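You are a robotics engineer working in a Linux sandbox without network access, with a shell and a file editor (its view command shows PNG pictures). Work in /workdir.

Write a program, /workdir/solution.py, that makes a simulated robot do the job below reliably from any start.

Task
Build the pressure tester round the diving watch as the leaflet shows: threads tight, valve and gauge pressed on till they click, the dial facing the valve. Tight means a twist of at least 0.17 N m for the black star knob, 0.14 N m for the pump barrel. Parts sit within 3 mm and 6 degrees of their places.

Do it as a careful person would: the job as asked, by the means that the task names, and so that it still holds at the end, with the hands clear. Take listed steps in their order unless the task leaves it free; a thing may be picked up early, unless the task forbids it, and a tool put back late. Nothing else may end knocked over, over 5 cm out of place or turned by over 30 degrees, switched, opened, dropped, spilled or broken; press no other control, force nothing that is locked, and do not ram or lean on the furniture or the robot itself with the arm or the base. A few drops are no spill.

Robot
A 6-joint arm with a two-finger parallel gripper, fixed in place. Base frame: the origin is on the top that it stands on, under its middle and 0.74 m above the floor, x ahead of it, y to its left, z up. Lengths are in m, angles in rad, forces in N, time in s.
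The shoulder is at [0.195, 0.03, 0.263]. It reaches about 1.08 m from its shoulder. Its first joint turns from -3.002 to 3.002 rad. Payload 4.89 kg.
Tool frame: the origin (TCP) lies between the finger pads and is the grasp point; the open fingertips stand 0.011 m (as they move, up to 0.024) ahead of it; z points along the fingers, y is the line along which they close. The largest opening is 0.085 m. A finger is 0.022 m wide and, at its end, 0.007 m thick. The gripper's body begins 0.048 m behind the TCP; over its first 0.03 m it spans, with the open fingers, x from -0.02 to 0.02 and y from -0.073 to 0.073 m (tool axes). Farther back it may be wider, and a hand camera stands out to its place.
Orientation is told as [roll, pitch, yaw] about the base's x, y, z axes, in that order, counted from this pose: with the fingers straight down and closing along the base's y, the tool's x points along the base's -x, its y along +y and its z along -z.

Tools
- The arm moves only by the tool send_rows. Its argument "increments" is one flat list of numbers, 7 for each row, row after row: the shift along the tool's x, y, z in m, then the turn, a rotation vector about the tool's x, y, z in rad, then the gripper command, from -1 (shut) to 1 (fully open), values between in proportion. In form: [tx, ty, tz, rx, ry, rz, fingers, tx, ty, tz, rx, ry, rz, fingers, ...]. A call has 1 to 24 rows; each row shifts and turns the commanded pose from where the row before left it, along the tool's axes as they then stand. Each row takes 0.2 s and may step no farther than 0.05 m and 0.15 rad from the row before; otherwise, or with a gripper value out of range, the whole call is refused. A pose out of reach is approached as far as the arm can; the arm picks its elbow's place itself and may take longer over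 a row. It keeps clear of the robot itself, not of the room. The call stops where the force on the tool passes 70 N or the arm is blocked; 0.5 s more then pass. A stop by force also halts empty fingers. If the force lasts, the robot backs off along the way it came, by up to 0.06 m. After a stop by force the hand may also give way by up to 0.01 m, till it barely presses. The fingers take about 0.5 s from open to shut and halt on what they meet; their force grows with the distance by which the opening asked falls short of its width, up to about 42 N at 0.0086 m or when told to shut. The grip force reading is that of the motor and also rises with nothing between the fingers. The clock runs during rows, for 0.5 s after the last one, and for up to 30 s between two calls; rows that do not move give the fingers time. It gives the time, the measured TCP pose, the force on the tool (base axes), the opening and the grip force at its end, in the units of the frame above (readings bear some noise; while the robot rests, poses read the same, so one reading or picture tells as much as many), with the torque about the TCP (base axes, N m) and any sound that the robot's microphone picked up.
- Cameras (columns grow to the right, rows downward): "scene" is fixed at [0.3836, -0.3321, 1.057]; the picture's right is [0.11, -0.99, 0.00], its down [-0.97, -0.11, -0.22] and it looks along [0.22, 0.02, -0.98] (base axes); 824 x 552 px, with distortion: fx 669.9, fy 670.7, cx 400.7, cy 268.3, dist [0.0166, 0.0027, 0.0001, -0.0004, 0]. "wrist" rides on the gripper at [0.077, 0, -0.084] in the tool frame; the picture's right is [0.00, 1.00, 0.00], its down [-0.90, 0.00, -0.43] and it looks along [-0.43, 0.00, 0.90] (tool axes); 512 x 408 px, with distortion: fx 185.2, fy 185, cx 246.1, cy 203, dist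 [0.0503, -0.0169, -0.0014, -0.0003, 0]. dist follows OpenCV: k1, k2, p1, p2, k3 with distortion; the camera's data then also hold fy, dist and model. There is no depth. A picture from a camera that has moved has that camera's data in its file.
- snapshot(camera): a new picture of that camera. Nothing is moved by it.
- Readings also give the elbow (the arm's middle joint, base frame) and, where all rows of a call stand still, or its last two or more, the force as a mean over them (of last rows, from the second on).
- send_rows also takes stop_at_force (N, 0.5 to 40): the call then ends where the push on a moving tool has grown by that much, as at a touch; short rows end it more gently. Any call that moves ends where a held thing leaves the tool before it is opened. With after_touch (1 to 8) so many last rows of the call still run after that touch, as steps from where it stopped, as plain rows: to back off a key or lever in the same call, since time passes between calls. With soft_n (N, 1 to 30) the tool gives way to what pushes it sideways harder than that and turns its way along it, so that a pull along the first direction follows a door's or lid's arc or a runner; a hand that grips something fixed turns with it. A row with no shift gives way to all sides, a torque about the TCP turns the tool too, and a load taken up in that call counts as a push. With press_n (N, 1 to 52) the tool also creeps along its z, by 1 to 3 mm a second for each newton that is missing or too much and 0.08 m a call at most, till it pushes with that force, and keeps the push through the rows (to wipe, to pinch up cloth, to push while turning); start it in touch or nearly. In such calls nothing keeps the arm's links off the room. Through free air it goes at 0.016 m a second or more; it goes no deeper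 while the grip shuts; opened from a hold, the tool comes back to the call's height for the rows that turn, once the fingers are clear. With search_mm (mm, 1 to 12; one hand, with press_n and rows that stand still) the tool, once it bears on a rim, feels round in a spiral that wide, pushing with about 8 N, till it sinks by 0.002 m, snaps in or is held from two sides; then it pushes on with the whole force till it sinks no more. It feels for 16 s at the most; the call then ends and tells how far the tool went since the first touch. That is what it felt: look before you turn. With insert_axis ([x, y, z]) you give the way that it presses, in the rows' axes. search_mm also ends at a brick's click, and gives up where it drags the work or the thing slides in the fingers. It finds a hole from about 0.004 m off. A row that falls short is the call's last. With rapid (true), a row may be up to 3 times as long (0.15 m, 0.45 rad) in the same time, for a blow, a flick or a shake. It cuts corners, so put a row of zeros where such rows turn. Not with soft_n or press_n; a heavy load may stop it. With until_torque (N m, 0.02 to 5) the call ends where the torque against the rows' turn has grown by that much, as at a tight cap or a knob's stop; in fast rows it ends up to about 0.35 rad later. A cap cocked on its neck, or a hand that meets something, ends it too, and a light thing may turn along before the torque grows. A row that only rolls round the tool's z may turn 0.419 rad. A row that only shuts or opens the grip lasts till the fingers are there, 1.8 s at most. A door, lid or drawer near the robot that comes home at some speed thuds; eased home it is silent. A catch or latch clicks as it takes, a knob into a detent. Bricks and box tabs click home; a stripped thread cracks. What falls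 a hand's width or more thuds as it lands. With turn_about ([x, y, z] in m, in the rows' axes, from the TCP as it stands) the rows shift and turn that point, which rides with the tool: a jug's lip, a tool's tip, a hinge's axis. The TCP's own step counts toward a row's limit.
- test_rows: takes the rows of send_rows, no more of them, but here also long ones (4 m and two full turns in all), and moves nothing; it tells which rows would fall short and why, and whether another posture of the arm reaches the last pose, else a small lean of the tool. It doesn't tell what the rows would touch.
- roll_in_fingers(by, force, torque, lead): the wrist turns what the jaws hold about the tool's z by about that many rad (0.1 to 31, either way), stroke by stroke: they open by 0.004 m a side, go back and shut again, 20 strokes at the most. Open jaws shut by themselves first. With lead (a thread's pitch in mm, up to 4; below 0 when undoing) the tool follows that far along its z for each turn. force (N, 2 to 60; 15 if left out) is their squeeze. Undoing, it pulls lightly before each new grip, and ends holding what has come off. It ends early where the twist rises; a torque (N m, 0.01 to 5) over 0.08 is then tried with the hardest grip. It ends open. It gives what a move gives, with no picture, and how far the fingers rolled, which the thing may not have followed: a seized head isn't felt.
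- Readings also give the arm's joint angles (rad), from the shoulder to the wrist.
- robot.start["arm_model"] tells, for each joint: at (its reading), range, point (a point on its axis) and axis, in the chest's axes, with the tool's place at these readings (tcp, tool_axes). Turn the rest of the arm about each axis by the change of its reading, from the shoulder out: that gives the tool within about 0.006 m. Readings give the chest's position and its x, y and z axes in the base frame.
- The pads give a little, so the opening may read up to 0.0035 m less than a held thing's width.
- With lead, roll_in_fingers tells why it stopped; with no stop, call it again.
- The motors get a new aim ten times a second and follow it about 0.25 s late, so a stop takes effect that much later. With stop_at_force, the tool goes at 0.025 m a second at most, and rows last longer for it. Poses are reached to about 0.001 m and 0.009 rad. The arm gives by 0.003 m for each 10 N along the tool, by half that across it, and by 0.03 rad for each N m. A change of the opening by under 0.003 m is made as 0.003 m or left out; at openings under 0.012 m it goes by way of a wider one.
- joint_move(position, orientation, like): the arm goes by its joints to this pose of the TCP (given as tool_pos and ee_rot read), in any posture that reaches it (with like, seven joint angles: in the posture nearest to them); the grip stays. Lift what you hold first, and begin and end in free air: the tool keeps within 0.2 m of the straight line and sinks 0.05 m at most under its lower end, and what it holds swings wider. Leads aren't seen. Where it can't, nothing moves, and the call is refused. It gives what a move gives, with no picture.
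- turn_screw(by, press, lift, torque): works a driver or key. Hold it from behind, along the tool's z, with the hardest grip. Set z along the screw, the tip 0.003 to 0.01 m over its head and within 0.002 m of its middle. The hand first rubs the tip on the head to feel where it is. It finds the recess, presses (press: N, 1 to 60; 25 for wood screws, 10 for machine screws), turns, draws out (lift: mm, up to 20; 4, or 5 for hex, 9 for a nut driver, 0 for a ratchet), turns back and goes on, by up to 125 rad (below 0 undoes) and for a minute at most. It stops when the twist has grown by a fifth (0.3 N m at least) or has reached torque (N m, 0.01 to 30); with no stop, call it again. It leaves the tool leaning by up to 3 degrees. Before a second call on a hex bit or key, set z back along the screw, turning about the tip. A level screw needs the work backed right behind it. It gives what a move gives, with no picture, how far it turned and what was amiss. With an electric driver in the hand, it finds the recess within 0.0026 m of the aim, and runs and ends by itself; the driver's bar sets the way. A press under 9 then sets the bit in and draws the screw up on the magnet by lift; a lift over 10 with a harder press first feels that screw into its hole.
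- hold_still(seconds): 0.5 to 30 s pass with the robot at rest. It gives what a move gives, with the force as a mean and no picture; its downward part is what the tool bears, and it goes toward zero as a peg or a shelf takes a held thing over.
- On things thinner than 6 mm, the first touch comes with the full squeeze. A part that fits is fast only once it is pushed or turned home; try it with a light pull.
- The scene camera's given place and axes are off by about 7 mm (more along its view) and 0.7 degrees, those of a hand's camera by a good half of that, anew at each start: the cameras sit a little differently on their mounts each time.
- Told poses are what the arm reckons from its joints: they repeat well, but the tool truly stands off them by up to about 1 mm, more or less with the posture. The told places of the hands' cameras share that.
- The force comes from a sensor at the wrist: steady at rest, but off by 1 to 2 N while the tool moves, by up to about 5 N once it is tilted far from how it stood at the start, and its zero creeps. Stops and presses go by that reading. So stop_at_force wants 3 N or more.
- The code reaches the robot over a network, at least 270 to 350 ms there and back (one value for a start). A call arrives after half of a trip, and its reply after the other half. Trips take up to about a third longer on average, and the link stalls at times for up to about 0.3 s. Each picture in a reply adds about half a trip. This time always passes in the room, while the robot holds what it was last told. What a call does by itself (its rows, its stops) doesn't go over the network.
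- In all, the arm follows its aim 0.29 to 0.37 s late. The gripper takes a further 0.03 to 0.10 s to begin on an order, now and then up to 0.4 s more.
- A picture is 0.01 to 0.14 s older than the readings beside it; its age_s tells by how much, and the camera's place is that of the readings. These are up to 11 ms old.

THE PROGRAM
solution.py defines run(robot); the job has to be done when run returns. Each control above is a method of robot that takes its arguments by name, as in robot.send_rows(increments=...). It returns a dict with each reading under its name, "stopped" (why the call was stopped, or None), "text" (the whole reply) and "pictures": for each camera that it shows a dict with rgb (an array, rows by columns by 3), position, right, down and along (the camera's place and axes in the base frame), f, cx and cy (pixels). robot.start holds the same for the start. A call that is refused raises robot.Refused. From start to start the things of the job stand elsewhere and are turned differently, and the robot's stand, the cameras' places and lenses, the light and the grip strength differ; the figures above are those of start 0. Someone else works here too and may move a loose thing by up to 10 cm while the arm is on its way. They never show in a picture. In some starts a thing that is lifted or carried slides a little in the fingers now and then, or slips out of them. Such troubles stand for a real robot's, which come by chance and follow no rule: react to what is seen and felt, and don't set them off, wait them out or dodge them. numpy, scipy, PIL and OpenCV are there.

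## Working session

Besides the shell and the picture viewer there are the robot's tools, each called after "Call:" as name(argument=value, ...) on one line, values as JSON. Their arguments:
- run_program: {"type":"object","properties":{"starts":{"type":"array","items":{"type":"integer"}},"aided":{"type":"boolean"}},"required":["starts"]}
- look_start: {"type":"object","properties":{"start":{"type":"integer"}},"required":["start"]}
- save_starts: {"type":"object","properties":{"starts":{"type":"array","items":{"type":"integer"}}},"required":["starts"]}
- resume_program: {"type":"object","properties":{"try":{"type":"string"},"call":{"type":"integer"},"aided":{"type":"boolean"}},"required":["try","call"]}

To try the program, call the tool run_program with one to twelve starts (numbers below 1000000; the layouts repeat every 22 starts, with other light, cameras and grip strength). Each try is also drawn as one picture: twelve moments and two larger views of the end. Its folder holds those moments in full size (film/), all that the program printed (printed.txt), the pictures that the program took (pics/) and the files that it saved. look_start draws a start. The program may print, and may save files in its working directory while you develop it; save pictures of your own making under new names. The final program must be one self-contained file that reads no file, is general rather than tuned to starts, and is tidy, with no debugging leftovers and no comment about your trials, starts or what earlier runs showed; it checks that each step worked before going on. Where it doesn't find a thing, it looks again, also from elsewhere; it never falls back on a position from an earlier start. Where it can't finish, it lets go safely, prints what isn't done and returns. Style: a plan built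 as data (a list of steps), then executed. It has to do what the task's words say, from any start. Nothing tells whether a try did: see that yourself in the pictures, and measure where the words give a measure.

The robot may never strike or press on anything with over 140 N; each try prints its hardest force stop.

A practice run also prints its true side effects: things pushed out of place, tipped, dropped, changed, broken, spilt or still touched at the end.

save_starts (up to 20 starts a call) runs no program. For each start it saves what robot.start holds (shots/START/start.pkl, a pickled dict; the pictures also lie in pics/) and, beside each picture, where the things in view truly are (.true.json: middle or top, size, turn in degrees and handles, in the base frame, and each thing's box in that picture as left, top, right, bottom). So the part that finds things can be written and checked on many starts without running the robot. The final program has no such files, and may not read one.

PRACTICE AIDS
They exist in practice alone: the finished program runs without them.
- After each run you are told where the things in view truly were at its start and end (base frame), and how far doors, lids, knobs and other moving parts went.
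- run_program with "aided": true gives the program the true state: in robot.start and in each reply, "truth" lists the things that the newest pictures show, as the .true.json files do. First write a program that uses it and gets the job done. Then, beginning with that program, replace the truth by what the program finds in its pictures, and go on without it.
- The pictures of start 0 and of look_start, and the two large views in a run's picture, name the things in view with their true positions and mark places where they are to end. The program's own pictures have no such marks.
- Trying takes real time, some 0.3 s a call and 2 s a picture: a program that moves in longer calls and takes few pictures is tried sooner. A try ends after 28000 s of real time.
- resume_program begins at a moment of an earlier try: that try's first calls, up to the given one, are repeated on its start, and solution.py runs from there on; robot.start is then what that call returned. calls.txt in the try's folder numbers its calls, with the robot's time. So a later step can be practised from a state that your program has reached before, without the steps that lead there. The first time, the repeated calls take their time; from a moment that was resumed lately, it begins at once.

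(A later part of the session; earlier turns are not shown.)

```bash
cd /workdir && cat src/50_grips.py src/60_handling.py
```

```text
# ---------------------------------------------------------------- grips

APPROACH = 0.05
LEANS = np.arange(-172.5, 181, 7.5) * DEG
LEAST_GAP = 0.7 * MM


@dataclass(eq=False)
class Hold:
    """A place where the pads may pinch a part: the ends of the line between them and the width there, in mm.

    The fingers shut across the part's axis, at one of the azimuths, unless that is skewed about the part's y.
    """
    start: tuple
    end: tuple
    width: float
    azimuths: tuple = tuple(range(0, 360, 15))
    most_slant: float = 90
    squeeze: float = 9
    cost: float = 0
    skew: float = 0


@dataclass(eq=False)
class Grip:
    """The tool's pose in a part's frame, and the turns about the part's axis that give the same grip."""
    hold: Hold
    pose: np.ndarray
    turns: np.ndarray
    lean: float
    cost: float

    @property
    def width(self):
        return self.hold.width * MM

    @property
    def is_square(self):
        """Whether the tool's axis is that of the part, so that a roll of the wrist screws it."""
        return abs(self.lean) < DEG and norm(self.pose[:2, 3]) < MM


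# A part is built in by its first hold; the others serve to turn it over or to bring it out into the open.
HOLDS = {
    ring: [Hold((0, 26.3, 1.6), (0, 26.3, 3.4), 7.4, most_slant=46)],
    stand: [Hold((0, 0, 33), (0, 0, 38.3), 36.2), Hold((0, 0, 13), (0, 0, 32), 12, cost=0.5)],
    watch: [Hold((0, 0, 3.5), (0, 0, 8), 40, (90, 270)), Hold((0, -1.6, 4), (0, -1.6, 9), 36.8, (0, 180), cost=1)],
    cylinder: [Hold((0, 0, 62), (0, 0, 80), 59.2, squeeze=5), Hold((0, 0, 25), (0, 0, 55), 59.2, squeeze=5, cost=0.5)],
    lip_seal: [Hold((0, 23.2, 6.5), (0, 23.2, 12), 13.3, most_slant=46), Hold((0, 0, 5.8), (0, 0, 12), 59.8, squeeze=10, cost=1)],
    lid: [Hold((0, 0, 9), (0, 0, 25), 24)],
    knob: [Hold((0, 0, 6), (0, 0, 16.2), 24.5, tuple(range(0, 360, 30)))],
    valve: [Hold((0, 0, 14), (0, 0, 24.5), 13.6)],
    gauge: [Hold((0, -9, 43.9), (0, 9, 43.9), 49.8, (90, 270), cost=abs(skew) / 100, skew=skew) for skew in (0, 25, -25, 45, -45)]
    + [Hold((0, 0, 2), (0, 0, 16), 15.6, (90, 270), cost=1)],
    barrel: [Hold((0, 0, 77.7), (0, 0, 92), 25.4), Hold((0, 0, 30), (0, 0, 62), 21.8, cost=0.1)],
    plunger: [Hold((0, 0, 75.8), (0, 0, 87), 27.8)],
}


@lru_cache(None)
def grips_of(kind):
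    """All grips in which the pads cover enough of a hold."""
    found = []
    for hold in HOLDS[kind]:
        ends, tip = np.array([hold.start, hold.end]) * MM, fingertip(hold.width * MM)
        turns, length = turn(Z, np.array(hold.azimuths) * DEG), norm(ends[1] - ends[0])
        line, wanted = apply(inverse(turns[0]), np.linspace(*ends, 12) - ends.mean(0)), min(length, 0.014)
        leans = LEANS[np.abs(np.sin(LEANS)) <= np.sin(hold.most_slant * DEG) + 1e-6]
        for lean, side, depth in itertools.product(leans, (0, -3, 3, -6, 6), (-2, 0, 1.4, 2.5, 4.5, 7, 10, 14)):
            pose = turn(Y, lean) @ DOWN @ shift((side * MM, 0, depth * MM - tip))
            x, _, z = apply(inverse(pose), line).T
            inset = np.minimum(11 * MM - np.abs(x), tip - z)
            covered = np.mean(inset > 0) * length
            if covered > 0.6 * wanted and inset.max() > 2 * MM:
                cost = hold.cost + max(0, 1 - covered / wanted) + 0.03 * abs(side) + 0.6 * max(0, 1 - inset.max() / 0.008)
                middle = shift(ends.mean(0)) @ turn(Y, hold.skew * DEG)
                if kind.folds == 1:
                    found += [Grip(hold, middle @ turned @ pose, np.eye(4)[None], lean, cost) for turned in turns]
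                else:
                    found.append(Grip(hold, middle @ pose, turns, lean, cost))
    return found


def openings(grip):
    """Openings with which the fingers may come and go, the roomiest first."""
    return [min(grip.width + gap, WIDEST) for gap in (0.016, 0.007)]


def tilt_cost(poses):
    tilt = angle_between(poses[..., :3, 2], -Z)
    return np.where(tilt < 64 * DEG, 0.5 * tilt ** 2, np.inf)


def stance_cost(poses, world):
    """How awkward tool poses are for the arm, together with the ways to them; infinite where it cannot take them."""
    cost = tilt_cost(poses)
    for way in (poses, shift(Z * 0.08) @ poses, poses @ shift(-Z * APPROACH)):
        joints = joints_for(way)
        room = arm_room(joints, world)
        cramped = np.maximum(0, 0.45 - np.minimum(joints - JOINT_LOW, JOINT_HIGH - joints)).sum(1)
        cost = np.where(room > 0.008, cost + 10 * (0.03 - room) + cramped, np.inf)
    return cost


def gap_cost(grip, pose, way_in, world):
    """How tight it is for the hand to come to a pose along a direction and shut, and the best opening for that."""
    lowest = apply(pose, hand_points(grip.width, True))[:, 2].min()
    is_floor = (world.bounds()[1][:, 2] < lowest + 0.001) & world.boxes
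    under = room_for(hand_points(grip.width, True), pose, world[is_floor], 0.003)[0]
    beside = room_for(hand_points(grip.width, True), pose, world[~is_floor], 0.006)[0]
    if min(under, beside) < LEAST_GAP:
        return np.inf, None
    way = shift(-np.outer((0, 0.005, 0.012, 0.025, 0.04, 0.06), way_in)) @ pose
    gaps = [min(room_for(hand_points(opening, True), way, world[~is_floor], beside).min(), (opening - grip.width) / 1.5)
            for opening in openings(grip)]
    if max(gaps) < LEAST_GAP:
        return np.inf, None
    return 2 * MM / max(gaps) - 1 / 3 + 0.5 * MM / under - 1 / 6, openings(grip)[int(np.argmax(gaps))]


@dataclass
class Move:
    """How to take a part and where to put it down: the tool's pose on the part, and the openings at both ends."""
    grip: Grip
    on_part: np.ndarray
    opening: float
    goal: np.ndarray
    release: float
    cost: float


def plan_move(kind, pose, goals, world, grips, goal_costs=0):
    """The best way to take a part from its pose to one of the goals, or None."""
    options = [(grip, turned @ grip.pose) for grip in grips for turned in grip.turns]
    at_end = {grip: (tilt_cost(goals @ grip.pose) + goal_costs).min() for grip in grips}
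    poses = pose @ np.array([on_part for _, on_part in options])
    bounds = np.array([grip.cost + at_end[grip] for grip, _ in options])
    usable = np.flatnonzero(np.isfinite(bounds + tilt_cost(poses)))
    tips = np.array([(0.011, options[i][0].width / 2 + 0.004, fingertip(options[i][0].width)) for i in usable]).reshape(-1, 1, 3)
    corners = apply(poses[usable], tips * [(1, 1, 1), (1, -1, 1), (-1, 1, 1), (-1, -1, 1)])
    usable = usable[world.distance(corners, 0.003).min(1) > LEAST_GAP]
    bounds[usable] += stance_cost(poses[usable], world)

    @lru_cache(None)
    def best_end(grip):
        best, tools = (np.inf, None, None), goals @ grip.pose
        if room_for(hand_points(grip.width + 0.006, True), grip.pose, kind.solid, 0.01)[0] > 0.3 * MM:
            costs = stance_cost(tools, world) + goal_costs
            for i in np.argsort(costs)[:30]:
                if costs[i] + 0.03 < best[0]:
                    tight, opening = gap_cost(grip, tools[i], -Z, world)
                    best = min(best, (costs[i] + tight, tools[i], opening), key=lambda end: end[0])
        return best

    best, move, hopeless = np.inf, None, set()
    for tried, i in enumerate(usable[np.argsort(bounds[usable])]):
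        grip, on_part = options[i]
        if bounds[i] + 0.002 * tried * (move is not None) >= best or tried > 3000:
            break
        if grip in hopeless:
            continue
        cost, opening = gap_cost(grip, poses[i], poses[i, :3, 2], world)
        cost += bounds[i] - at_end[grip]
        if cost + at_end[grip] < best:
            end_cost, tool, release = best_end(grip)
            if cost + end_cost < best:
                best = cost + end_cost
                move = Move(grip, on_part, opening, tool @ inverse(on_part), release, best)
            elif tool is None:
                hopeless.add(grip)
    return move


def resting(kind, up):
    """The pose in which a part rests on the origin with a direction up. The ring may be let go a little higher."""
    pose = swing(np.array(up), Z) @ shift(-kind.solid.middle)
    return shift(Z * ((kind is ring) * 0.003 - kind.solid.at(pose).bounds()[0][:, 2].min())) @ pose


def tilted(kind, *degrees):
    """The poses in which a part rests on the origin with its axis tilted by those angles."""
    sides = (Y, -Y) if kind.folds == 1 else (X,)
    return [resting(kind, np.cos(angle * DEG) * Z + np.sin(angle * DEG) * side) for angle in degrees for side in sides[:1 + bool(angle)]]


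def plan_detour(kind, pose, spots, world, finish):
    """A move to a free spot, after which the part is nearer to its goal than now. finish plans the last move."""
    def to_spot(start, rests, onward):
        for rest, spot in itertools.product(rests, spots):
            goals = spot @ turn(Z, round_about(12)) @ rest
            move = plan_move(kind, start, goals, world, grips_of(kind))
            if move and onward:
                moves = [onward(goal) for goal in (goals[:1] if rest[2, 2] > 0.99 and kind.folds != 1 else goals)]
                move = plan_move(kind, start, goals, world, grips_of(kind), [later.cost if later else np.inf for later in moves])
            if move:
                return move
        return None

    def stand_up(start):
        return plan_move(kind, start, spots[0] @ turn(Z, round_about(12)) @ tilted(kind, 0)[0], world, grips_of(kind))

    if kind in (ring, watch, lip_seal, lid):
        return (to_spot(pose, tilted(kind, 0), finish) or to_spot(pose, tilted(kind, 30, 45, 60), None)
                or to_spot(pose, tilted(kind, 90, 180), None))
    lying = tilted(kind, 90, 70, 110)
    upright = tilted(kind, 0)
    return (to_spot(pose, lying[:2] + upright if kind is gauge else upright + lying[:1], finish)
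            or to_spot(pose, lying, stand_up) or to_spot(pose, lying + tilted(kind, 180), None))
# ---------------------------------------------------------------- taking, carrying and putting down

AS_GRIPPED = spread_of(0.1, 0.15)
TOUCH = 5


def sliding(way, sight):
    """What is known of a part's place between the pads, if it may have slid along a way that the camera can tell."""
    slide = np.append(5 * MM * (1 - (unit(way) @ unit(sight)) ** 2) * unit(way), np.zeros(3))
    return np.linalg.inv(np.linalg.inv(spread_of(0.35, (2, 6, 2))) + np.outer(slide, slide))


class Hand:
    """Handles the parts, and knows how the held one sits in the fingers."""

    def __init__(self, arm, bench):
        self.arm, self.bench = arm, bench
        self.move = self.gripped = self.in_hand = None

    def tool_for(self, pose):
        return pose @ inverse(self.in_hand)

    def fetch(self, thing, goals, is_screwed):
        """Takes a part so that it can go to one of the goals. If need be, it is first put down another way up."""
        bench, kind = self.bench, thing.kind
        grips = [grip for grip in grips_of(kind) if grip.hold is HOLDS[kind][0] and (grip.is_square or not is_screwed)]

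        def finish(pose):
            return plan_move(kind, pose, bench.base.pose @ goals, world, grips)

        for _ in range(4):
            views = bench.locate(thing)
            world = bench.world(thing)
            move = finish(thing.pose)
            if move:
                return self.take(thing, move, views)
            move = plan_detour(kind, thing.pose, bench.free_spots(thing, thing.centre), world, finish)
            if not move:
                break
            self.take(thing, move, views)
            self.put_down(move.goal)
        raise Trouble(f"no grip on the {kind.name} was found")

    def take(self, thing, move, views):
        arm, bench, kind = self.arm, self.bench, thing.kind
        arm.grip(move.opening)
        travel(arm, thing.pose @ move.on_part @ shift(-Z * APPROACH), bench.world())
        view, others = bench.snapshot(), bench.solids(thing)
        self.last_look = score([view], kind.solid, thing.pose, others)
        if self.last_look < 0.6 * GOOD:
            raise Trouble(f"the {kind.name} has been moved")
        pose = refine(views + [view], kind, thing.pose, others, (2, 2))[1]
        thing.pose = pose if kind.folds == 1 else shift(centre(kind, pose) - thing.centre) @ thing.pose
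        self.reach_for(thing.pose @ move.on_part, move, bench.world(thing))
        arm.grip(move.grip.width - move.grip.hold.squeeze * MM)
        if not -0.006 < arm.opening - move.grip.width < 0.003 or arm.grip_force < 3:
            arm.grip(move.opening)
            self.back_off(-arm.pose[:3, 2])
            raise Trouble(f"the fingers did not shut on the {kind.name} as they should")
        self.move, self.gripped = move, inverse(move.on_part)
        self.in_hand, start = self.gripped, arm.pose
        bench.held, thing.pose = thing, None
        arm.carry(kind.solid, self.gripped)
        if arm.line(shift(Z * 0.012) @ start, 0.004, stop_at_force=8):
            arm.line(start)
            self.let_go()
            raise Trouble(f"the {kind.name} is stuck")
        arm.line(shift(Z * 0.05) @ start, 0.01)
        arm.tare()
        self.look(np.cross(arm.pose[:3, 1], Z))

    def reach_for(self, grasp, move, world):
        """Brings the open fingers round a part. Where they end next to the ground, they feel for it."""
        arm = self.arm
        arm.line(grasp @ shift(-Z * 0.02))
        arm.settle(grasp @ shift(-Z * 0.02))
        if arm.line(grasp @ shift(-Z * 0.003), stop_at_force=TOUCH):
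            arm.line(grasp @ shift(-Z * APPROACH))
            raise Trouble("the fingers met something on their way to a part")
        advance = fingertip(move.grip.width) - fingertip(move.opening)
        is_low = room_for(hand_points(move.grip.width, True), shift(-Z * 0.0015) @ grasp, world, 0.003)[0] < 0
        if arm.line(grasp @ shift(Z * is_low * (advance + 0.003)), MM, stop_at_force=3):
            arm.line(arm.pose @ shift(-Z * (advance + 0.0005)))
        elif is_low:
            arm.line(grasp)

    def look(self, way=Z):
        """A picture, from which the held part's place in the fingers is renewed. If it slides, that is along the way."""
        solid, hold = self.bench.held.kind.solid, self.move.grip.hold
        self.arm.carry()
        view = self.bench.snapshot()
        pinch = shift(spot(inverse(self.move.grip.pose), np.add(hold.start, hold.end) * MM / 2))
        held, start = solid.at(inverse(pinch) @ self.gripped), view.tool @ pinch
        slid = sliding(way @ start[:3, :3] * (1, 0, 1), spot(inverse(start), view.eye))
        poses = [fit([view], held, start, (2, 2), AS_GRIPPED), fit([view], held, start, (6, 4, 3, 2, 2), slid)]
        self.quality = scores = [score([view], held, pose) for pose in poses]
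        has_slid = scores[1] > max(scores[0] + 0.05, 0.3)
        self.in_hand = inverse(view.tool) @ poses[int(has_slid)] @ inverse(pinch) @ self.gripped
        if has_slid:
            self.gripped = self.in_hand
        self.arm.carry(solid, self.in_hand)
        view.held = self.arm.held
        return view

    def put_down(self, goal):
        arm = self.arm
        travel(arm, shift(Z * 0.03) @ self.tool_for(goal), self.bench.world())
        self.look()
        tool = self.tool_for(goal)
        arm.line(shift(Z * 0.004) @ tool)
        arm.settle(shift(Z * 0.004) @ tool)
        arm.tare()
        arm.line(shift(-Z * 0.005) @ tool, MM, stop_at_force=3)
        self.let_go()

    def put_aside(self):
        """Puts the held part down on the mat, the way up that it is held."""
        bench, arm, thing = self.bench, self.arm, self.bench.held
        self.back_off()
        rest = resting(thing.kind, (arm.pose @ self.in_hand)[2, :3])
        goals = np.concatenate([spot @ turn(Z, round_about(24)) @ rest for spot in bench.free_spots(thing, arm.pose[:3, 3])])
        self.put_down(goals[np.argmin(stance_cost(self.tool_for(goals), bench.world()))])

    def bring(self, host, seat, entry):
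        """Carries the part to just above where it meets a host, and returns the tool's pose for its seat there."""
        arm, bench = self.arm, self.bench
        heights = np.arange(entry + 0.01, 0.25, 0.01)
        above = shift(np.outer(heights, Z)) @ self.tool_for(host.pose @ seat)
        tight = room_for(arm.points(), above, bench.world(), ROOMY) < ROOMY
        if norm((arm.pose - above[0])[:2, 3]) > 0.005:
            travel(arm, above[np.flatnonzero(tight).max(initial=-1) + 1], bench.world())
        for height in (entry + 0.004, entry + 0.002):
            pose = bench.sight(host, self.look()) @ seat
            tool = self.tool_for(pose)
            arm.line(shift(Z * (arm.pose[2, 3] - tool[2, 3])) @ tool)
            if arm.line(shift(Z * height) @ tool, stop_at_force=2 * TOUCH):
                raise Trouble(f"the {bench.held.kind.name} met something on its way down")
        arm.settle(shift(Z * height) @ tool)
        arm.tare()
        return tool

    def forget(self):
        thing, self.bench.held = self.bench.held, None
        self.arm.carry()
        return thing

    def let_go(self):
        arm = self.arm
        if norm(arm.load) > 3:
            arm.line(arm.pose)
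        self.forget().pose = arm.pose @ self.in_hand
        arm.grip(self.move.release, arm.steps_to(shift(Z * 0.008) @ arm.pose, 0.004))
        self.back_off()

    def back_off(self, way_out=Z):
        """Draws the hand out into free air. Fingers that pinch something which they are not to carry open first."""
        arm = self.arm
        if not self.bench.held and arm.opening > arm.asked + 0.002:
            arm.grip(arm.opening + 0.007)
        poses = shift(np.outer(np.arange(0.02, 0.17, 0.01), way_out)) @ arm.pose
        arm.line(poses[np.argmax(room_for(arm.points(), poses, self.bench.world(), ROOMY))], 0.015)

    def poise(self, poses, opening, *without):
        """Brings the empty hand straight down to just above the roomiest of some poses, and returns that one."""
        arm, world = self.arm, self.bench.world()
        gaps = room_for(hand_points(opening, True), shift(Z * 0.004) @ poses, self.bench.world(*without), 0.006)
        costs = stance_cost(poses, world) + 2 * MM / np.maximum(gaps, 1e-5)
        if costs.min() > 20:
            raise NoWay("no room for the hand")
        pose = poses[np.argmin(costs)]
        arm.grip(opening)
        ways = shift(np.outer(np.arange(0.02, 0.16, 0.01), Z)) @ pose
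        travel(arm, ways[np.argmax(room_for(hand_points(opening), ways, world, ROOMY))], world)
        arm.line(shift(Z * 0.02) @ pose)
        arm.settle(shift(Z * 0.02) @ pose)
        arm.tare()
        return pose
```

```bash
cd /workdir && cat src/55_bench.py; cat exp/devhook.py exp/e4.py
```

```text
# ---------------------------------------------------------------- the bench and what lies on it
# The bench's frame stands at the middle of the leaflet's foot; its y points to the wall.

TABLE = block(MAT, (-2000, 2000), (-2000, 2000), (-50, 0))
LEAFLET_AND_PROP = union([LEAFLET, block(WHITE, (-211, 211), (0, 303), (-60, 0)).at(turn(X, 60 * DEG)),
                          block(WHITE, (-211, 211), (90, 200), (0, 150))])
SURROUNDINGS = union([block(WHITE, (-2000, 2000), (205, 300), (0, 1500)),
                      block(WHITE, (470, 2000), (-10, 205), (0, 270)), block(WHITE, (-2000, -540), (-10, 205), (0, 270)),
                      block(WHITE, (600, 2000), (-570, 0), (0, 120))])
UNSEEN_ROOM = union([tube(WHITE, 3000, 0, 190, bore=200), tube(WHITE, 3000, 0, 265, bore=250)])
UNSEEN_PARTS = tube(WHITE, 3000, 0, ABOVE_ALL / MM)
WORK_AREA = (-0.5, -0.53, 0.002), (0.44, 0.13, 0.115)
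BOARD_AREAS = {seal_board: (-0.224, -0.18), pump_board: (0.224, -0.18), knob_board: (0, -0.115), gear_board: (0.464, -0.18)}
PARTS = (ring, stand, watch, cylinder, lip_seal, lid, knob, knob, knob, valve, gauge, barrel, plunger)

GOOD, SURE = 0.45, 0.55
ON_THE_TABLE = spread_of((5, 5, 0.3), (0.05, 0.05, 2))
AS_RECKONED = spread_of(1, 0.3)
AS_SEATED = spread_of(0.2, 0.15)


@dataclass(eq=False)
class Thing:
    """A thing on the bench, its pose None while unknown. Once it is built in, seat is its pose on the tester's base."""
    kind: Kind
    pose: np.ndarray = None
    seat: np.ndarray = None
    missed_at: list = field(default_factory=list)

    @property
    def solid(self):
        return self.kind.solid.at(self.pose)

    @property
    def centre(self):
        return centre(self.kind, self.pose)


def best_of(results):
    return max(results, key=lambda result: result[0], default=(-1, None))


def solids_of(things):
    return union(thing.solid for thing in things if thing.pose is not None)


class Bench:
    """Where everything is, and the looking that finds it out."""

    def __init__(self, robot, arm):
        self.robot, self.arm = robot, arm
        self.camera = Camera()
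        self.base, self.gears = Thing(base), Solid()
        self.boards = [Thing(kind) for kind in BOARD_AREAS]
        self.parts = [Thing(kind) for kind in PARTS]
        self.frame, self.room = None, Solid()
        self.held = None
        self.surveys = 0

    def solids(self, *without):
        return solids_of(thing for thing in [self.base] + self.boards + self.parts if thing not in without)

    def world(self, *without):
        return TABLE + self.room + self.gears + self.solids(*without)

    def built(self):
        return [thing for thing in self.parts if thing.seat is not None]

    def loose(self):
        return [thing for thing in self.parts if thing.seat is None and thing is not self.held]

    def tester(self):
        return union([BASE] + [thing.kind.solid.at(thing.seat) for thing in self.built()])

    def place_base(self, pose):
        self.base.pose = shift(pose[:3, 3] * (1, 1, 0)) @ turn(Z, heading(pose))
        for thing in self.built():
            thing.pose = self.base.pose @ thing.seat

    def build_in(self, thing, pose):
        thing.pose, thing.seat = pose, inverse(self.base.pose) @ pose

    def free_spots(self, thing, near):
        """Poses on the bare mat, well apart from each other and from all things, within easy reach."""
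        grid = np.stack(np.meshgrid(np.arange(-0.4, 0.4, 0.02), np.arange(-0.45, -0.08, 0.02), [0.004]), -1).reshape(-1, 3)
        points = apply(self.frame, grid)
        room = (ROBOT_PLATE + self.room + self.gears + self.solids(thing)).distance(points, 0.12)
        costs = 0.1 / np.maximum(room, 1e-3) + 20 * (norm(points - SHOULDER * X) - 0.55) ** 2 + norm(points - near)
        spots = []
        for _ in range(3):
            spots.append(shift(points[np.argmin(costs)] * (1, 1, 0)))
            costs[norm(points - spots[-1][:3, 3]) < 0.08] = np.inf
        return spots

    # ------------------------------------------------------------ taking pictures

    def snapshot(self):
        picture = self.robot.snapshot(camera="wrist")["pictures"]["wrist"]
        view = View(picture, self.camera, opening=self.arm.opening, held=self.arm.held)
        view.tool = view.told @ inverse(CAMERA_MOUNT)
        self.arm.agree_with(view.tool)
        return view

    def views_of(self, point, radius, subject=None, unseen=Solid()):
        """Yields close views of the space round a point, from ever new sides."""
        arm, world, others = self.arm, self.world() + unseen, self.solids(subject)
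        arm.open_wide(world)
        options = itertools.product(round_about(12), np.array([0, 20, -20, 40]) * DEG, (0.05, 0.08, 0.12, 0.17, 0.23))
        yaw, lean, away = np.array(list(options)).T
        poses = shift(point) @ turn(Z, yaw) @ turn(Y, lean) @ DOWN @ shift(np.outer(away + radius, (0.2, 0, -1)) - 0.025 * X)
        joints = joints_for(poses)
        usable = arm_room(joints, world) > 0.012
        usable[usable] = room_for(arm.points(), poses[usable], world, 0.03) > 0.018
        poses, joints, eyes = poses[usable], joints[usable], (poses[usable] @ CAMERA_MOUNT)[:, :3, 3]
        probes = point + 0.7 * radius * np.vstack([Z, X, -X, Y, -Y])
        depth = others[others.colours != GLASS].cast(eyes[:, None], probes - eyes[:, None])[0]
        costs = 8 * away[usable] + 0.5 * np.abs(lean[usable]) + 2 * np.mean(depth < 1 - radius / norm(eyes - point)[:, None], 1)
        for _ in range(min(len(costs), 12)):
            best = np.argmin(costs + 0.15 * norm((joints - arm.joints) * (3, 3, 3, 1, 1, 0.7)))
            costs[best] = np.inf
            try:
                travel(arm, poses[best], world)
            except NoWay:
                continue
            yield self.snapshot()
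            costs += 3 * np.maximum(0, 1 - angle_between(eyes - point, eyes[best] - point) / (50 * DEG))

    def look_at(self, point, count, radius, subject=None, unseen=Solid()):
        return list(itertools.islice(self.views_of(point, radius, subject, unseen), count))

    # ------------------------------------------------------------ the tester, the leaflet and the boards

    def spot_base(self):
        """The base's rough pose, from the fixed camera. If the arm hides it, the arm swings aside."""
        for swing_by in (0, 0.5, -1):
            if swing_by:
                raised = self.arm.pose @ shift(-Z * max(0, 0.36 - self.arm.pose[2, 3]))
                travel(self.arm, turn(Z, swing_by) @ raised, TABLE + UNSEEN_PARTS)
            view = View(self.robot.snapshot(camera="scene")["pictures"]["scene"], Camera())
            hidden = arm_shape(self.arm.joints)
            volume = Volume([view], np.eye(4), (-0.3, -1.2, 0.002), (1.3, 1, 0.04), base.grain, hidden)
            quality, pose = best_of(refine([view], base, pose, hidden) for pose in guesses(volume, base, 4))
            if quality > GOOD:
                return pose
        raise Trouble("the tester's base was not found")

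    def find_base(self, reach):
        """Finds the base within reach of its supposed place, and corrects the hand camera's mount on it."""
        point, height = self.base.centre, self.tester().bounds()[1][:, 2].max() / MM
        unseen = UNSEEN_PARTS + tube(WHITE, reach / MM + 100, 0, height).at(shift(point * (1, 1, 0)))
        views = self.look_at(spot(self.base.pose, Z * 0.06), 5, 0.05, self.base, unseen)
        volume = Volume(views, shift(point * (1, 1, 0)), (-0.3, -0.3, 0.002), (0.3, 0.3, 0.04), base.grain)
        poses = guesses(volume, base, 4) + [self.base.pose]
        quality, pose = best_of(refine(views, base, pose, reaches=(10, 8, 6, 4, 3)) for pose in poses)
        self.calibrate(views, pose)
        if score(views, self.tester(), self.base.pose) < GOOD:
            raise Trouble("the tester's base was not found")
        return views

    def calibrate(self, views, pose):
        for reaches in ((8, 6, 4, 3), (3, 2, 2)):
            pose = fit(views, self.tester(), pose, reaches, ON_THE_TABLE, camera=self.camera)
        self.place_base(pose)

    def find_leaflet(self, views):
        """Says whether the leaflet is found. It stands behind the base, on the side of the wooden boards, and faces it."""
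        middle = self.base.pose[:3, 3]
        volume = Volume(views, shift(middle), (-0.7, -0.7, 0.006), (0.7, 0.7, 0.1), leaflet.grain)
        wood = volume.places(WOOD) - middle
        behind = unit(wood[norm(wood) < 0.3].sum(0))

        def faces_base(poses, _):
            x, y, _ = spot(inverse(poses), middle).T
            return (np.abs(x) < 0.15) & (np.abs(y + 0.26) < 0.13) & (poses[:, :3, 1] @ behind > 0.1)

        poses = [pose @ shift(X * x) for pose in guesses(volume, leaflet, 2, faces_base) for x in (-0.05, 0, 0.05)]
        quality, pose = best_of(refine(views, leaflet, pose, reaches=(12, 8, 5, 3, 2)) for pose in poses)
        self.leaflet_quality = quality
        if quality > 0.4:
            self.frame, self.room = pose, (LEAFLET_AND_PROP + SURROUNDINGS).at(pose)
        return quality > 0.4

    def find_boards(self, views):
        volume = Volume(views, self.frame, (-0.58, -0.55, 0.008), (0.68, 0.09, 0.008), 0.008)
        for board in self.boards:
            def in_its_area(poses, _):
                local = inverse(self.frame) @ poses
                return (norm(local[:, :2, 3] - BOARD_AREAS[board.kind]) < 0.14) & (local[:, 0, 0] > 0.6)

            poses = guesses(volume, board.kind, 4, in_its_area)
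            quality, pose = best_of(refine(views, board.kind, pose, reaches=(8, 5, 3, 2)) for pose in poses)
            board.pose, board.quality = pose, quality
            if board.kind is gear_board:
                self.gears = GEARS.at(self.frame @ shift(BOARD_AREAS[gear_board] + (0,)) if pose is None else pose)

    def get_bearings(self):
        """Finds the base, the leaflet and with it the bench's frame, and then all the rest."""
        self.place_base(self.spot_base())
        self.room = UNSEEN_ROOM.at(self.base.pose)
        views = self.find_base(0.04)
        for _ in range(3):
            if self.find_leaflet(views):
                return self.survey(views)
            views += self.look_at(spot(self.base.pose, Z * 0.1), 4, 0.15)
        raise Trouble("the leaflet was not found")

    def sight(self, host, view):
        """Renews the tester's place from a picture, and returns the pose in which that shows one of its parts."""
        tester, around = self.tester(), self.solids(self.base, *self.built())
        pose = fit([view], tester, self.base.pose, (4, 3, 2, 2), AS_RECKONED, around)
        self.sight_quality = edge_score([view], tester, pose, around)
        if self.sight_quality < 0.25:
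            raise Moved("the tester is not where it was")
        self.place_base(pose)
        if host is self.base:
            return pose
        others = self.solids(host).at(pose @ inverse(self.base.pose))
        return fit([view], host.kind.solid, pose @ host.seat, (2, 2), AS_SEATED, others)

    # ------------------------------------------------------------ the loose parts

    def survey(self, views=()):
        """Looks over the whole bench, from other places each time, and finds the boards and the loose parts."""
        views, offset = list(views), 0.04 * np.sin(2 * self.surveys)
        self.surveys += 1
        columns = [[(x + offset, y + offset / 2, 0) for y in (-0.39, -0.22, -0.06)[::(-1) ** number]]
                   for number, x in enumerate(np.linspace(-0.35, 0.33, 5))]
        for point in apply(self.frame, np.concatenate(columns)):
            views += self.look_at(point, 1, 0.09, unseen=UNSEEN_PARTS)
        self.calibrate(views, self.base.pose)
        self.find_leaflet(views)
        self.find_boards(views)
        for thing in self.loose():
            thing.pose = None
        doubts = self.find_parts(views)
        for thing in self.loose():
            for point in doubts.get(thing.kind, [])[:3]:
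                if thing.pose is None:
                    closer = self.look_at(point, 2, 0.09, unseen=UNSEEN_PARTS)
                    quality, pose = self.search(closer + best_views(views, point, 2), thing, point, 0.025)
                    thing.pose = pose if quality > GOOD else None
        return views

    def is_vacant(self, kind, pose):
        taken = solids_of([self.base] + self.parts)
        return np.mean(taken.distance(apply(pose, kind.solid.skin(8 * MM)), 0.005) < 0.001) < 0.3

    def candidates(self, volume, kind, count, taken, wanted):
        """Rough poses for a part whose centre lies where it is wanted: the likeliest of all, and of the upright ones."""
        def is_possible(poses, floor):
            centres = centre(kind, poses)
            on_plate = BASE[:1].at(self.base.pose).distance(centres * (1, 1, 0) + Z * 0.01, 0.01) < 0
            return wanted(centres) & (taken.distance(centres, 0.01) > 0.001) & (on_plate == (floor == PLATE_TOP))

        totals, poses = matches(volume, kind, is_possible)
        is_upright = poses[:, 2, 2] > 0.9
        return likeliest(kind, totals, poses, count) + likeliest(kind, totals[is_upright], poses[is_upright], 2)

    def find_parts(self, views):
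        """Finds loose parts, the plainest first. Returns the likeliest places of those that stay in doubt."""
        tried, doubts = {kind: [] for kind in PARTS}, {}
        for least, plate in ((0.65, 1), (SURE, 1), (SURE, 1), (0.5, 0)):
            masked = LEAFLET.at(self.frame) + self.gears + solids_of(self.parts) + self.base.solid[1 - plate:]
            volume, others, results = Volume(views, self.frame, *WORK_AREA, 4 * MM, masked), self.solids(), []
            for kind in dict.fromkeys(thing.kind for thing in self.loose() if thing.pose is None):
                barred = np.array([point for quality, point in tried[kind] if quality < 0.4]).reshape(-1, 3)
                missed = [point for thing in self.parts if thing.kind is kind for point in thing.missed_at]

                def is_new(centres):
                    return np.all(norm((centres[:, None] - barred)[..., :2]) > 0.006, 1)

                for pose in self.candidates(volume, kind, 4 * PARTS.count(kind), masked + self.base.solid, is_new):
                    quality, exact = refine(best_views(views, centre(kind, pose), 4), kind, pose, others)
                    quality -= 0.1 * sum(norm(point - centre(kind, exact)) < 0.02 for point in missed)
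                    tried[kind].append((quality, centre(kind, pose)))
                    results.append((quality, kind, exact))
            for quality, kind, pose in sorted(results, key=lambda result: -result[0]):
                thing = next((thing for thing in self.loose() if thing.kind is kind and thing.pose is None), None)
                if thing and quality > least and self.is_vacant(kind, pose):
                    thing.pose, thing.quality = pose, quality
        for kind, places in tried.items():
            for _, point in sorted(places, key=lambda place: -place[0]):
                known = doubts.setdefault(kind, []) + [thing.centre for thing in self.parts if thing.pose is not None]
                if all(norm((point - other)[:2]) > 0.02 for other in known):
                    doubts[kind].append(point)
        return doubts

    def search(self, views, thing, point, reach):
        """The best score and pose for a part within reach of a point."""
        kind, others = thing.kind, self.solids(thing)
        half = reach + kind.solid.centred.extent + 0.015
        top = 2 * kind.solid.centred.extent + 0.025
        volume = Volume(views, shift(point * (1, 1, 0)), (-half, -half, 0.001), (half, half, top), 0.75 * kind.grain)
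        poses = self.candidates(volume, kind, 6, others, lambda centres: norm((centres - point)[:, :2]) < reach)
        poses += [thing.pose] * (thing.pose is not None)
        return best_of(refine(best_views(views, centre(kind, pose), 4), kind, pose, others) for pose in poses)

    def locate(self, thing):
        """Takes a close look at a loose part, and returns the views. If it is gone, the bench is surveyed anew."""
        for _ in range(3):
            if thing.pose is None:
                self.survey()
            if thing.pose is not None:
                point, views = thing.centre, []
                for view in self.views_of(point, thing.kind.solid.centred.extent / 2, thing):
                    views.append(view)
                    if len(views) == 3 or len(views) == 1 and self.search(views, thing, point, 0.03)[0] < 0.3:
                        break
                quality, pose = self.search(views, thing, point, 0.03)
                thing.quality = quality
                if quality > GOOD:
                    thing.pose = pose
                    return views
                thing.pose = None
                thing.missed_at.append(point)
        raise Trouble(f"the {thing.kind.name} was not found")
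import os, pickle, time, sys, io
np.set_printoptions(precision=2, suppress=True, linewidth=220)
LOG = open('log.txt', 'w')
START = int(os.getcwd().split('start')[-1]) if 'start' in os.getcwd() else -1
def log(*a): print(*a, file=LOG, flush=True)
_print = print
def print(*a, **k):
    _print(*a, **k)
    if 'file' not in k: _print('PRINT', *a, file=LOG, flush=True)
def mm(v): return np.round(np.array(v) / MM, 1)
def st(p):
    s = to_step(p); return f'{mm(s[:3])} {np.round(s[3:] / DEG, 1)}'
def short(kind): return kind.name.split()[-1]

class Spy:
    """logs every call"""
    def __init__(self, robot):
        self._r, self.start, self.Refused, self.n, self.truth, self.shots, self.job = robot, robot.start, robot.Refused, 0, {}, [], None
        self.see(robot.start); self.last = {a: b for a, b in robot.start.items() if a not in ('pictures', 'text')}
    def see(self, r):
        T = r.get('truth') or []
        for name in {t['name'] for t in T}:
            x = [t for t in T if t['name'] == name]
            held = self.job and self.job.bench.held and self.job.bench.held.kind.name == name
            if name in self.truth and name != 'black star knob' and len(x) == 1 and name in KINDS and not held:
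                d = norm(np.subtract(x[0]['centre'], self.truth[name][0]['centre']))
                if d > 0.006: log('  SHIFTED', name, round(d / MM), 'tilt', self.truth[name][0]['tilt'], '->', x[0]['tilt'], 'z', x[0]['centre'][2])
            old = [o for o in self.truth.get(name, []) if name == 'black star knob' and len(x) < 3 and all(norm(np.subtract(o['centre'], t['centre'])) > 0.01 for t in x)]
            self.truth[name] = (x + old)[:3]
    def __getattr__(self, name):
        f = getattr(self._r, name)
        def call(**k):
            r = f(**k); self.n += 1; self.see(r)
            o = {a: b for a, b in k.items() if a not in ('increments', 'insert_axis')}
            rows = len(k.get('increments', [])) // 7
            if name == 'snapshot':
                self.shots.append(dict(n=self.n, cam=k['camera'], pic={a: b for a, b in r['pictures'][k['camera']].items() if a != 'rgb'}, truth=r.get('truth'), opening=self.last['opening']))
                log(self.n, 'snap', len(self.shots) - 1)
            elif name != 'test_rows':
                self.last = {a: b for a, b in r.items() if a not in ('pictures', 'text')}
                known = ('text','pictures','clock','tool_pos','ee_rot','wrist_force','torque','opening','gripper_force','joint angles','elbow','chest position','chest axes','truth','stopped','mean force','mean torque',"joints allow a turn about the tool's z of")
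                log(self.n, name[:4], rows, o or '', f"t{r['clock']:.0f}", mm(r['tool_pos']), 'F', np.array(r['wrist_force']), 'T', r['torque'], 'o', mm(r['opening']), r['gripper_force'], (r['stopped'] or '')[:45], {a: b for a, b in r.items() if a not in known and not a.startswith('stopped')} or '')
            return r
        return call

KINDS = {k.name: k for k in (ring, stand, watch, cylinder, lip_seal, lid, knob, valve, gauge, barrel, plunger, base, leaflet, seal_board, pump_board, knob_board, gear_board)}
class Saver(pickle.Pickler):
    def persistent_id(self, o):
        if isinstance(o, type) and globals().get(o.__name__) is o: return ('cls', o.__name__)
        if isinstance(o, Kind): return ('kind', o.name)
        if isinstance(o, Spy): return ('robot',)
        if isinstance(o, Hold): return next(('hold', k.name, h.index(o)) for k, h in HOLDS.items() if o in h)
def load_job(path, robot):
    class Loader(pickle.Unpickler):
        def persistent_load(self, p):
            return globals()[p[1]] if p[0] == 'cls' else KINDS[p[1]] if p[0] == 'kind' else robot if p[0] == 'robot' else HOLDS[KINDS[p[1]]][p[2]]
    return Loader(open(path, 'rb')).load()
def save_job(job, number):
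    job.arm.reply = {a: b for a, b in job.arm.reply.items() if a != 'pictures'}
    Saver(open(f'job_{number}.pkl', 'wb')).dump((job.arm.robot.n, job))
    pickle.dump(job.arm.robot.shots, open('shots.pkl', 'wb'))

def nearest_truth(robot, thing):
    return min(robot.truth.get(thing.kind.name, [None]), key=lambda t: t and norm(thing.centre - t['centre']))
def err(robot, thing):
    t = thing.pose is not None and nearest_truth(robot, thing)
    return f"err {mm(thing.centre - t['centre'])} tilt {angle_between(thing.pose[:3, 2], Z) / DEG:.1f} true {t['tilt']}" if t else ''
def traced(cls, name, after):
    f = getattr(cls, name)
    def g(self, *a, **k):
        log('>', name); r = f(self, *a, **k); after(self, r, *a); return r
    setattr(cls, name, g)
def _surveyed(s, r, *a):
    o = ''
    for p in s.loose():
        t = p.pose is not None and nearest_truth(s.robot, p)
        o += f" {short(p.kind)}:" + ('MISSING' if p.pose is None else f"{getattr(p, 'quality', 0) * 100:.0f}" + (f"/{norm(p.centre - t['centre']) / MM:.0f}" if t else ''))
    log('SURVEY leaflet', round(s.leaflet_quality, 2), 'boards', [round(float(b.quality), 2) for b in s.boards], 'mount', st(s.camera.error), o)
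traced(Bench, 'survey', _surveyed)
traced(Bench, 'locate', lambda s, r, t: log('located', short(t.kind), round(t.quality, 2), mm(t.centre), err(s.robot, t)))
traced(Hand, 'look', lambda s, r, *a: log('in hand', st(s.in_hand @ s.move.on_part), np.round(s.quality, 2), err(s.arm.robot, Thing(s.bench.held.kind, r.tool @ s.in_hand))))
traced(Hand, 'reach_for', lambda s, r, g, *a: log('reached', round(s.last_look, 2), st(inverse(g) @ s.arm.pose)))
traced(Bench, 'sight', lambda s, r, h, v: log('host seen', round(s.sight_quality, 2), st(inverse(h.pose) @ r), mm(s.base.pose[:2, 3]), round(heading(s.base.pose) / DEG, 1)))
traced(Job, 'insert', lambda s, r, *a: log('inserted', mm(s.height_over(r)), s.arm.load))
traced(Arm, 'push', lambda s, r, f: log('pushed', f, mm(s.pose[:3, 3]), s.load, s.clicks))
traced(Job, 'lower', lambda s, r, t, f: log('lowered', f, mm(s.height_over(t))))
traced(Job, 'inspect', lambda s, r, p: log('inspected', round(s.quality, 2), mm(r[:2]), round(r[2] / DEG, 1), err(s.arm.robot, s.part_for(p))))
traced(Screwing, 'measure', lambda s, r, *a: log('height', mm(r), round(s.quality, 2), err(s.arm.robot, s.thing)))
traced(Screwing, 'stroke', lambda s, r, *a: log('stroke', round(r[0], 1), r[1]))
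traced(Screwing, 'tighten', lambda s, r, *a: log('tightened'))
_take = Hand.take
def take(self, thing, m, views):
    log('TAKE', f"lean {m.grip.lean / DEG:.0f} hold {HOLDS[thing.kind].index(m.grip.hold)} at {mm(m.grip.pose[:3, 3])} cost {m.cost:.2f} open {mm(m.opening)} {mm(m.release)} tilts {[round(angle_between((p @ m.on_part)[:3, 2], -Z) / DEG) for p in (thing.pose, m.goal)]} to {mm(m.goal[:3, 3])} tilt {angle_between(m.goal[:3, 2], Z) / DEG:.0f}")
    return _take(self, thing, m, views)
Hand.take = take

RESUME, choose = None, lambda plan: plan
def run(robot):
    robot = Spy(robot); plan, first = choose(list(PLAN)), 0
    if RESUME:
        first = RESUME[1]; robot.n, job = load_job(f'/workdir/runs/{RESUME[0]}/job_{first}.pkl', robot); job.arm.note(robot.start)
    else:
        job = Job(robot)
    robot.job = job
    try:
        for number, step in list(enumerate(plan))[first:]:
            save_job(job, number); log('=====', number, step.text, 'call', robot.n, 't', robot.last['clock'])
            job.carry_out(step)
        log('===== END', robot.last['clock'])
    except Exception:
        import traceback; log(traceback.format_exc()[-1500:])
    finally:
        save_job(job, 99)
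    try:
        job.stand_clear()
    finally:
        pickle.dump(robot.shots, open('shots.pkl', 'wb')); log('cpu', time.process_time())
from dataclasses import replace
def choose(plan):
    if START not in (3, 11, 13): return plan
    return [plan[0], replace(plan[4], place=(0, 0, 22)), replace(plan[6], place=(0, 0, 102))] + plan[-5:]
```

```bash
cd /workdir && cat lq; echo; grep -n "=====" runs/019_start3/log.txt; awk '/===== 5/,0' runs/019_start3/log.txt | cut -c1-210 | head -70
```

```text
#!/bin/bash
# very compact log: no moves at all
grep -vE '^[0-9]+ (snap|send)|^> |^stroke|^host seen' runs/$1/log.txt | cut -c1-${2:-200}

1:===== 0 find the tester and its parts call 0 t 0.0
46:===== 1 set the cylinder on the black ring call 43 t 75.4
110:===== 2 lower the lid over the rods call 85 t 188.7
213:===== 3 press the valve on call 165 t 393.8
290:===== 4 press the gauge on, its dial facing the valve call 214 t 518.9
365:===== 5 screw the pump barrel onto its stud call 263 t 625.9
===== 5 screw the pump barrel onto its stud call 263 t 625.9
> insert
> locate
264 send 18  t633 [ 418.7 -840.1   86.4] F [ 2.2 -0.6  0.1] T [0.08, 0.3, -0.12] o 85.0 0.0  
265 snap 79
266 send 19  t639 [ 404.6 -866.5   93.6] F [ 0.4 -1.1 -1.1] T [0.13, 0.0, 0.02] o 85.0 0.0  
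267 snap 80
268 send 14  t644 [ 426.8 -860.9   94.2] F [ 2.4 -0.2  0.5] T [0.05, 0.3, -0.13] o 85.0 0.1  
269 snap 81
located barrel 0.73 [ 419.5 -874.4   20.5] err [ 1.5 -0.4  0.5] tilt 91.8 true 92
TAKE lean 90 hold 0 at [20.1  0.  84.9] cost 1.11 open 41.4 41.4 tilts [15, 0] to [  32.  -521.    12.7] tilt 90
270 send 1  t655 [ 426.7 -861.    94.2] F [ 2.2 -0.3  0.5] T [0.07, 0.27, -0.13] o 42.1 0.0  
271 send 10  t658 [ 455.4 -847.9   85.9] F [ 1.4 -1.4 -0.4] T [0.18, 0.19, -0.05] o 42.1 0.0  
272 snap 82
> reach_for
273 send 4  t661 [ 456.3 -855.9   57.3] F [ 1.4 -1.1  0. ] T [0.17, 0.19, -0.05] o 42.1 0.1  
274 send 3 {'stop_at_force': 5} t663 [ 456.5 -860.4   41.3] F [ 1.3 -1.1  0.2] T [0.17, 0.18, -0.05] o 42.1 0.0  
275 send 4 {'stop_at_force': 3} t665 [ 456.6 -861.1   38.2] F [ 1.6 -0.9  0.2] T [0.14, 0.21, -0.06] o 42.1 0.1  
reached 0.67 [-0.   0.   0.1] [0.1 0.  0.1]
276 send 1  t666 [ 456.6 -861.2   38.5] F [ 1.8 -1.3 -0.2] T [0.15, 0.22, -0.07] o 25.4 41.1  
277 send 4 {'stop_at_force': 8} t668 [ 456.6 -861.1   49.9] F [ 1.4 -1.1 -2. ] T [0.17, 0.12, -0.07] o 25.4 41.1  
278 send 4  t670 [ 456.5 -860.9   88.6] F [ 2.  -0.8 -2.2] T [0.13, 0.2, -0.09] o 25.4 41.3  
> look
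279 snap 83
in hand [-0.1  0.2  0. ] [-0.   0.2 -0.2] [0.71 0.73] err [ 1.7 -0.8  1.6] tilt 92.0 true 91
280 send 24  t677 [  76.5 -623.   105.7] F [ 0.6 -0.6  0.6] T [0.12, 0.08, 0.0] o 16.0 0.1 stopped in row 24: the held thing left the to {'heard': 'thud'}
PRINT screw the pump barrel onto its stud: the part slipped out of the fingers
  SHIFTED pump barrel 793 tilt 89 -> 152 z -0.679
281 send 2  t679 [  76.3 -623.3  126.6] F [ 0.5 -1.1  0.2] T [0.17, 0.07, -0.02] o 16.0 0.1  {'heard': 'thud'}
> insert
> locate
> survey
  SHIFTED pump barrel 68 tilt 152 -> 89 z -0.727
282 send 1  t680 [  76.3 -622.9  146.6] F [ 0.7 -0.8  0.5] T [0.13, 0.09, -0.01] o 16.0 0.0  
283 send 1  t682 [  76.3 -623.1  146.5] F [ 0.6 -0.4  0.1] T [0.08, 0.07, -0.03] o 85.0 0.1  
284 send 11  t685 [ 112.5 -257.8  158.5] F [-1.1 -1.1  0.7] T [0.13, -0.2, -0.06] o 85.0 0.1  
285 snap 84
286 send 7  t689 [ 251.5 -201.2  141.3] F [ 0.3 -0.8  0.2] T [0.13, 0.03, -0.01] o 85.0 0.1  
287 snap 85
288 send 6  t692 [ 412.1 -199.7  140.7] F [ 0.4 -1.7  0.1] T [0.24, 0.05, 0.0] o 85.0 0.1  
289 snap 86
290 send 6  t695 [ 411.2 -370.2  141.3] F [ 0.1 -0.5  0.2] T [0.07, 0.02, -0.01] o 85.0 0.0  
291 snap 87
292 send 6  t699 [ 251.9 -371.6  142. ] F [ 0.6 -0.8  0.2] T [0.13, 0.06, 0.01] o 85.0 0.1  
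293 snap 88
294 send 8  t702 [ 145.  -369.9  158.5] F [1.4 0.2 1.2] T [0.0, 0.11, 0.01] o 85.0 0.0  
295 snap 89
296 send 7  t706 [  81.1 -539.7  141.8] F [ 0.4 -0.6  0.3] T [0.11, 0.06, 0.0] o 85.0 0.1  
297 snap 90
298 send 15  t711 [ 282.8 -481.6  157.9] F [ 2.5 -0.1  0.5] T [0.06, 0.33, -0.12] o 85.0 0.1  
299 snap 91
300 send 6  t714 [ 411.1 -536.7  141.8] F [ 0.5 -0.7  0.1] T [0.1, 0.06, 0.0] o 85.0 0.0  
301 snap 92
302 send 6  t717 [ 410.6 -707.3  140.3] F [ 0.4 -0.4 -0.2] T [0.06, 0.05, 0.0] o 85.0 0.1  
303 snap 93
304 send 7  t721 [ 251.5 -708.3  142.2] F [ 0.7 -0.6  0.2] T [0.11, 0.09, -0.01] o 85.0 0.1  
305 snap 94
306 send 6  t724 [  82.5 -709.7  142. ] F [ 0.6 -0.6 -0.2] T [0.1, 0.08, 0.0] o 85.0 0.0  
307 snap 95
308 send 7  t727 [  81.5 -878.6  141.6] F [ 0.  -0.7  0.3] T [0.1, 0.0, 0.0] o 85.0 0.0  
309 snap 96
310 send 6  t730 [ 250.8 -877.   142.1] F [ 0.1 -0.9 -0.1] T [0.13, 0.01, -0.01] o 85.0 0.0  
311 snap 97
312 send 11  t735 [ 359.9 -880.1  163.8] F [-0.6 -1.5 -2.2] T [0.21, -0.18, 0.06] o 85.0 0.0  
313 snap 98
314 send 11  t766 [ 579.  -915.2  169.9] F [ 2.5 -1.6 -2.2] T [0.0, 0.19, -0.16] o 85.0 0.1  
315 snap 99
316 send 3  t769 [ 568.7 -897.4  205.7] F [ 2.9 -1.8 -2.3] T [0.03, 0.23, -0.16] o 85.0 0.1  
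317 snap 100
SURVEY leaflet 0.53 boards [0.75, 0.74, 0.77, 0.7] mount [ 1.5 -4.2  5. ] [-0.2  0.4  0.1]  ring:77/1 stand:76/1 watch:64/1 seal:77/1 knob:70/1 knob:70/2 knob:70/2 barrel:MISSING plunger:72/2
```

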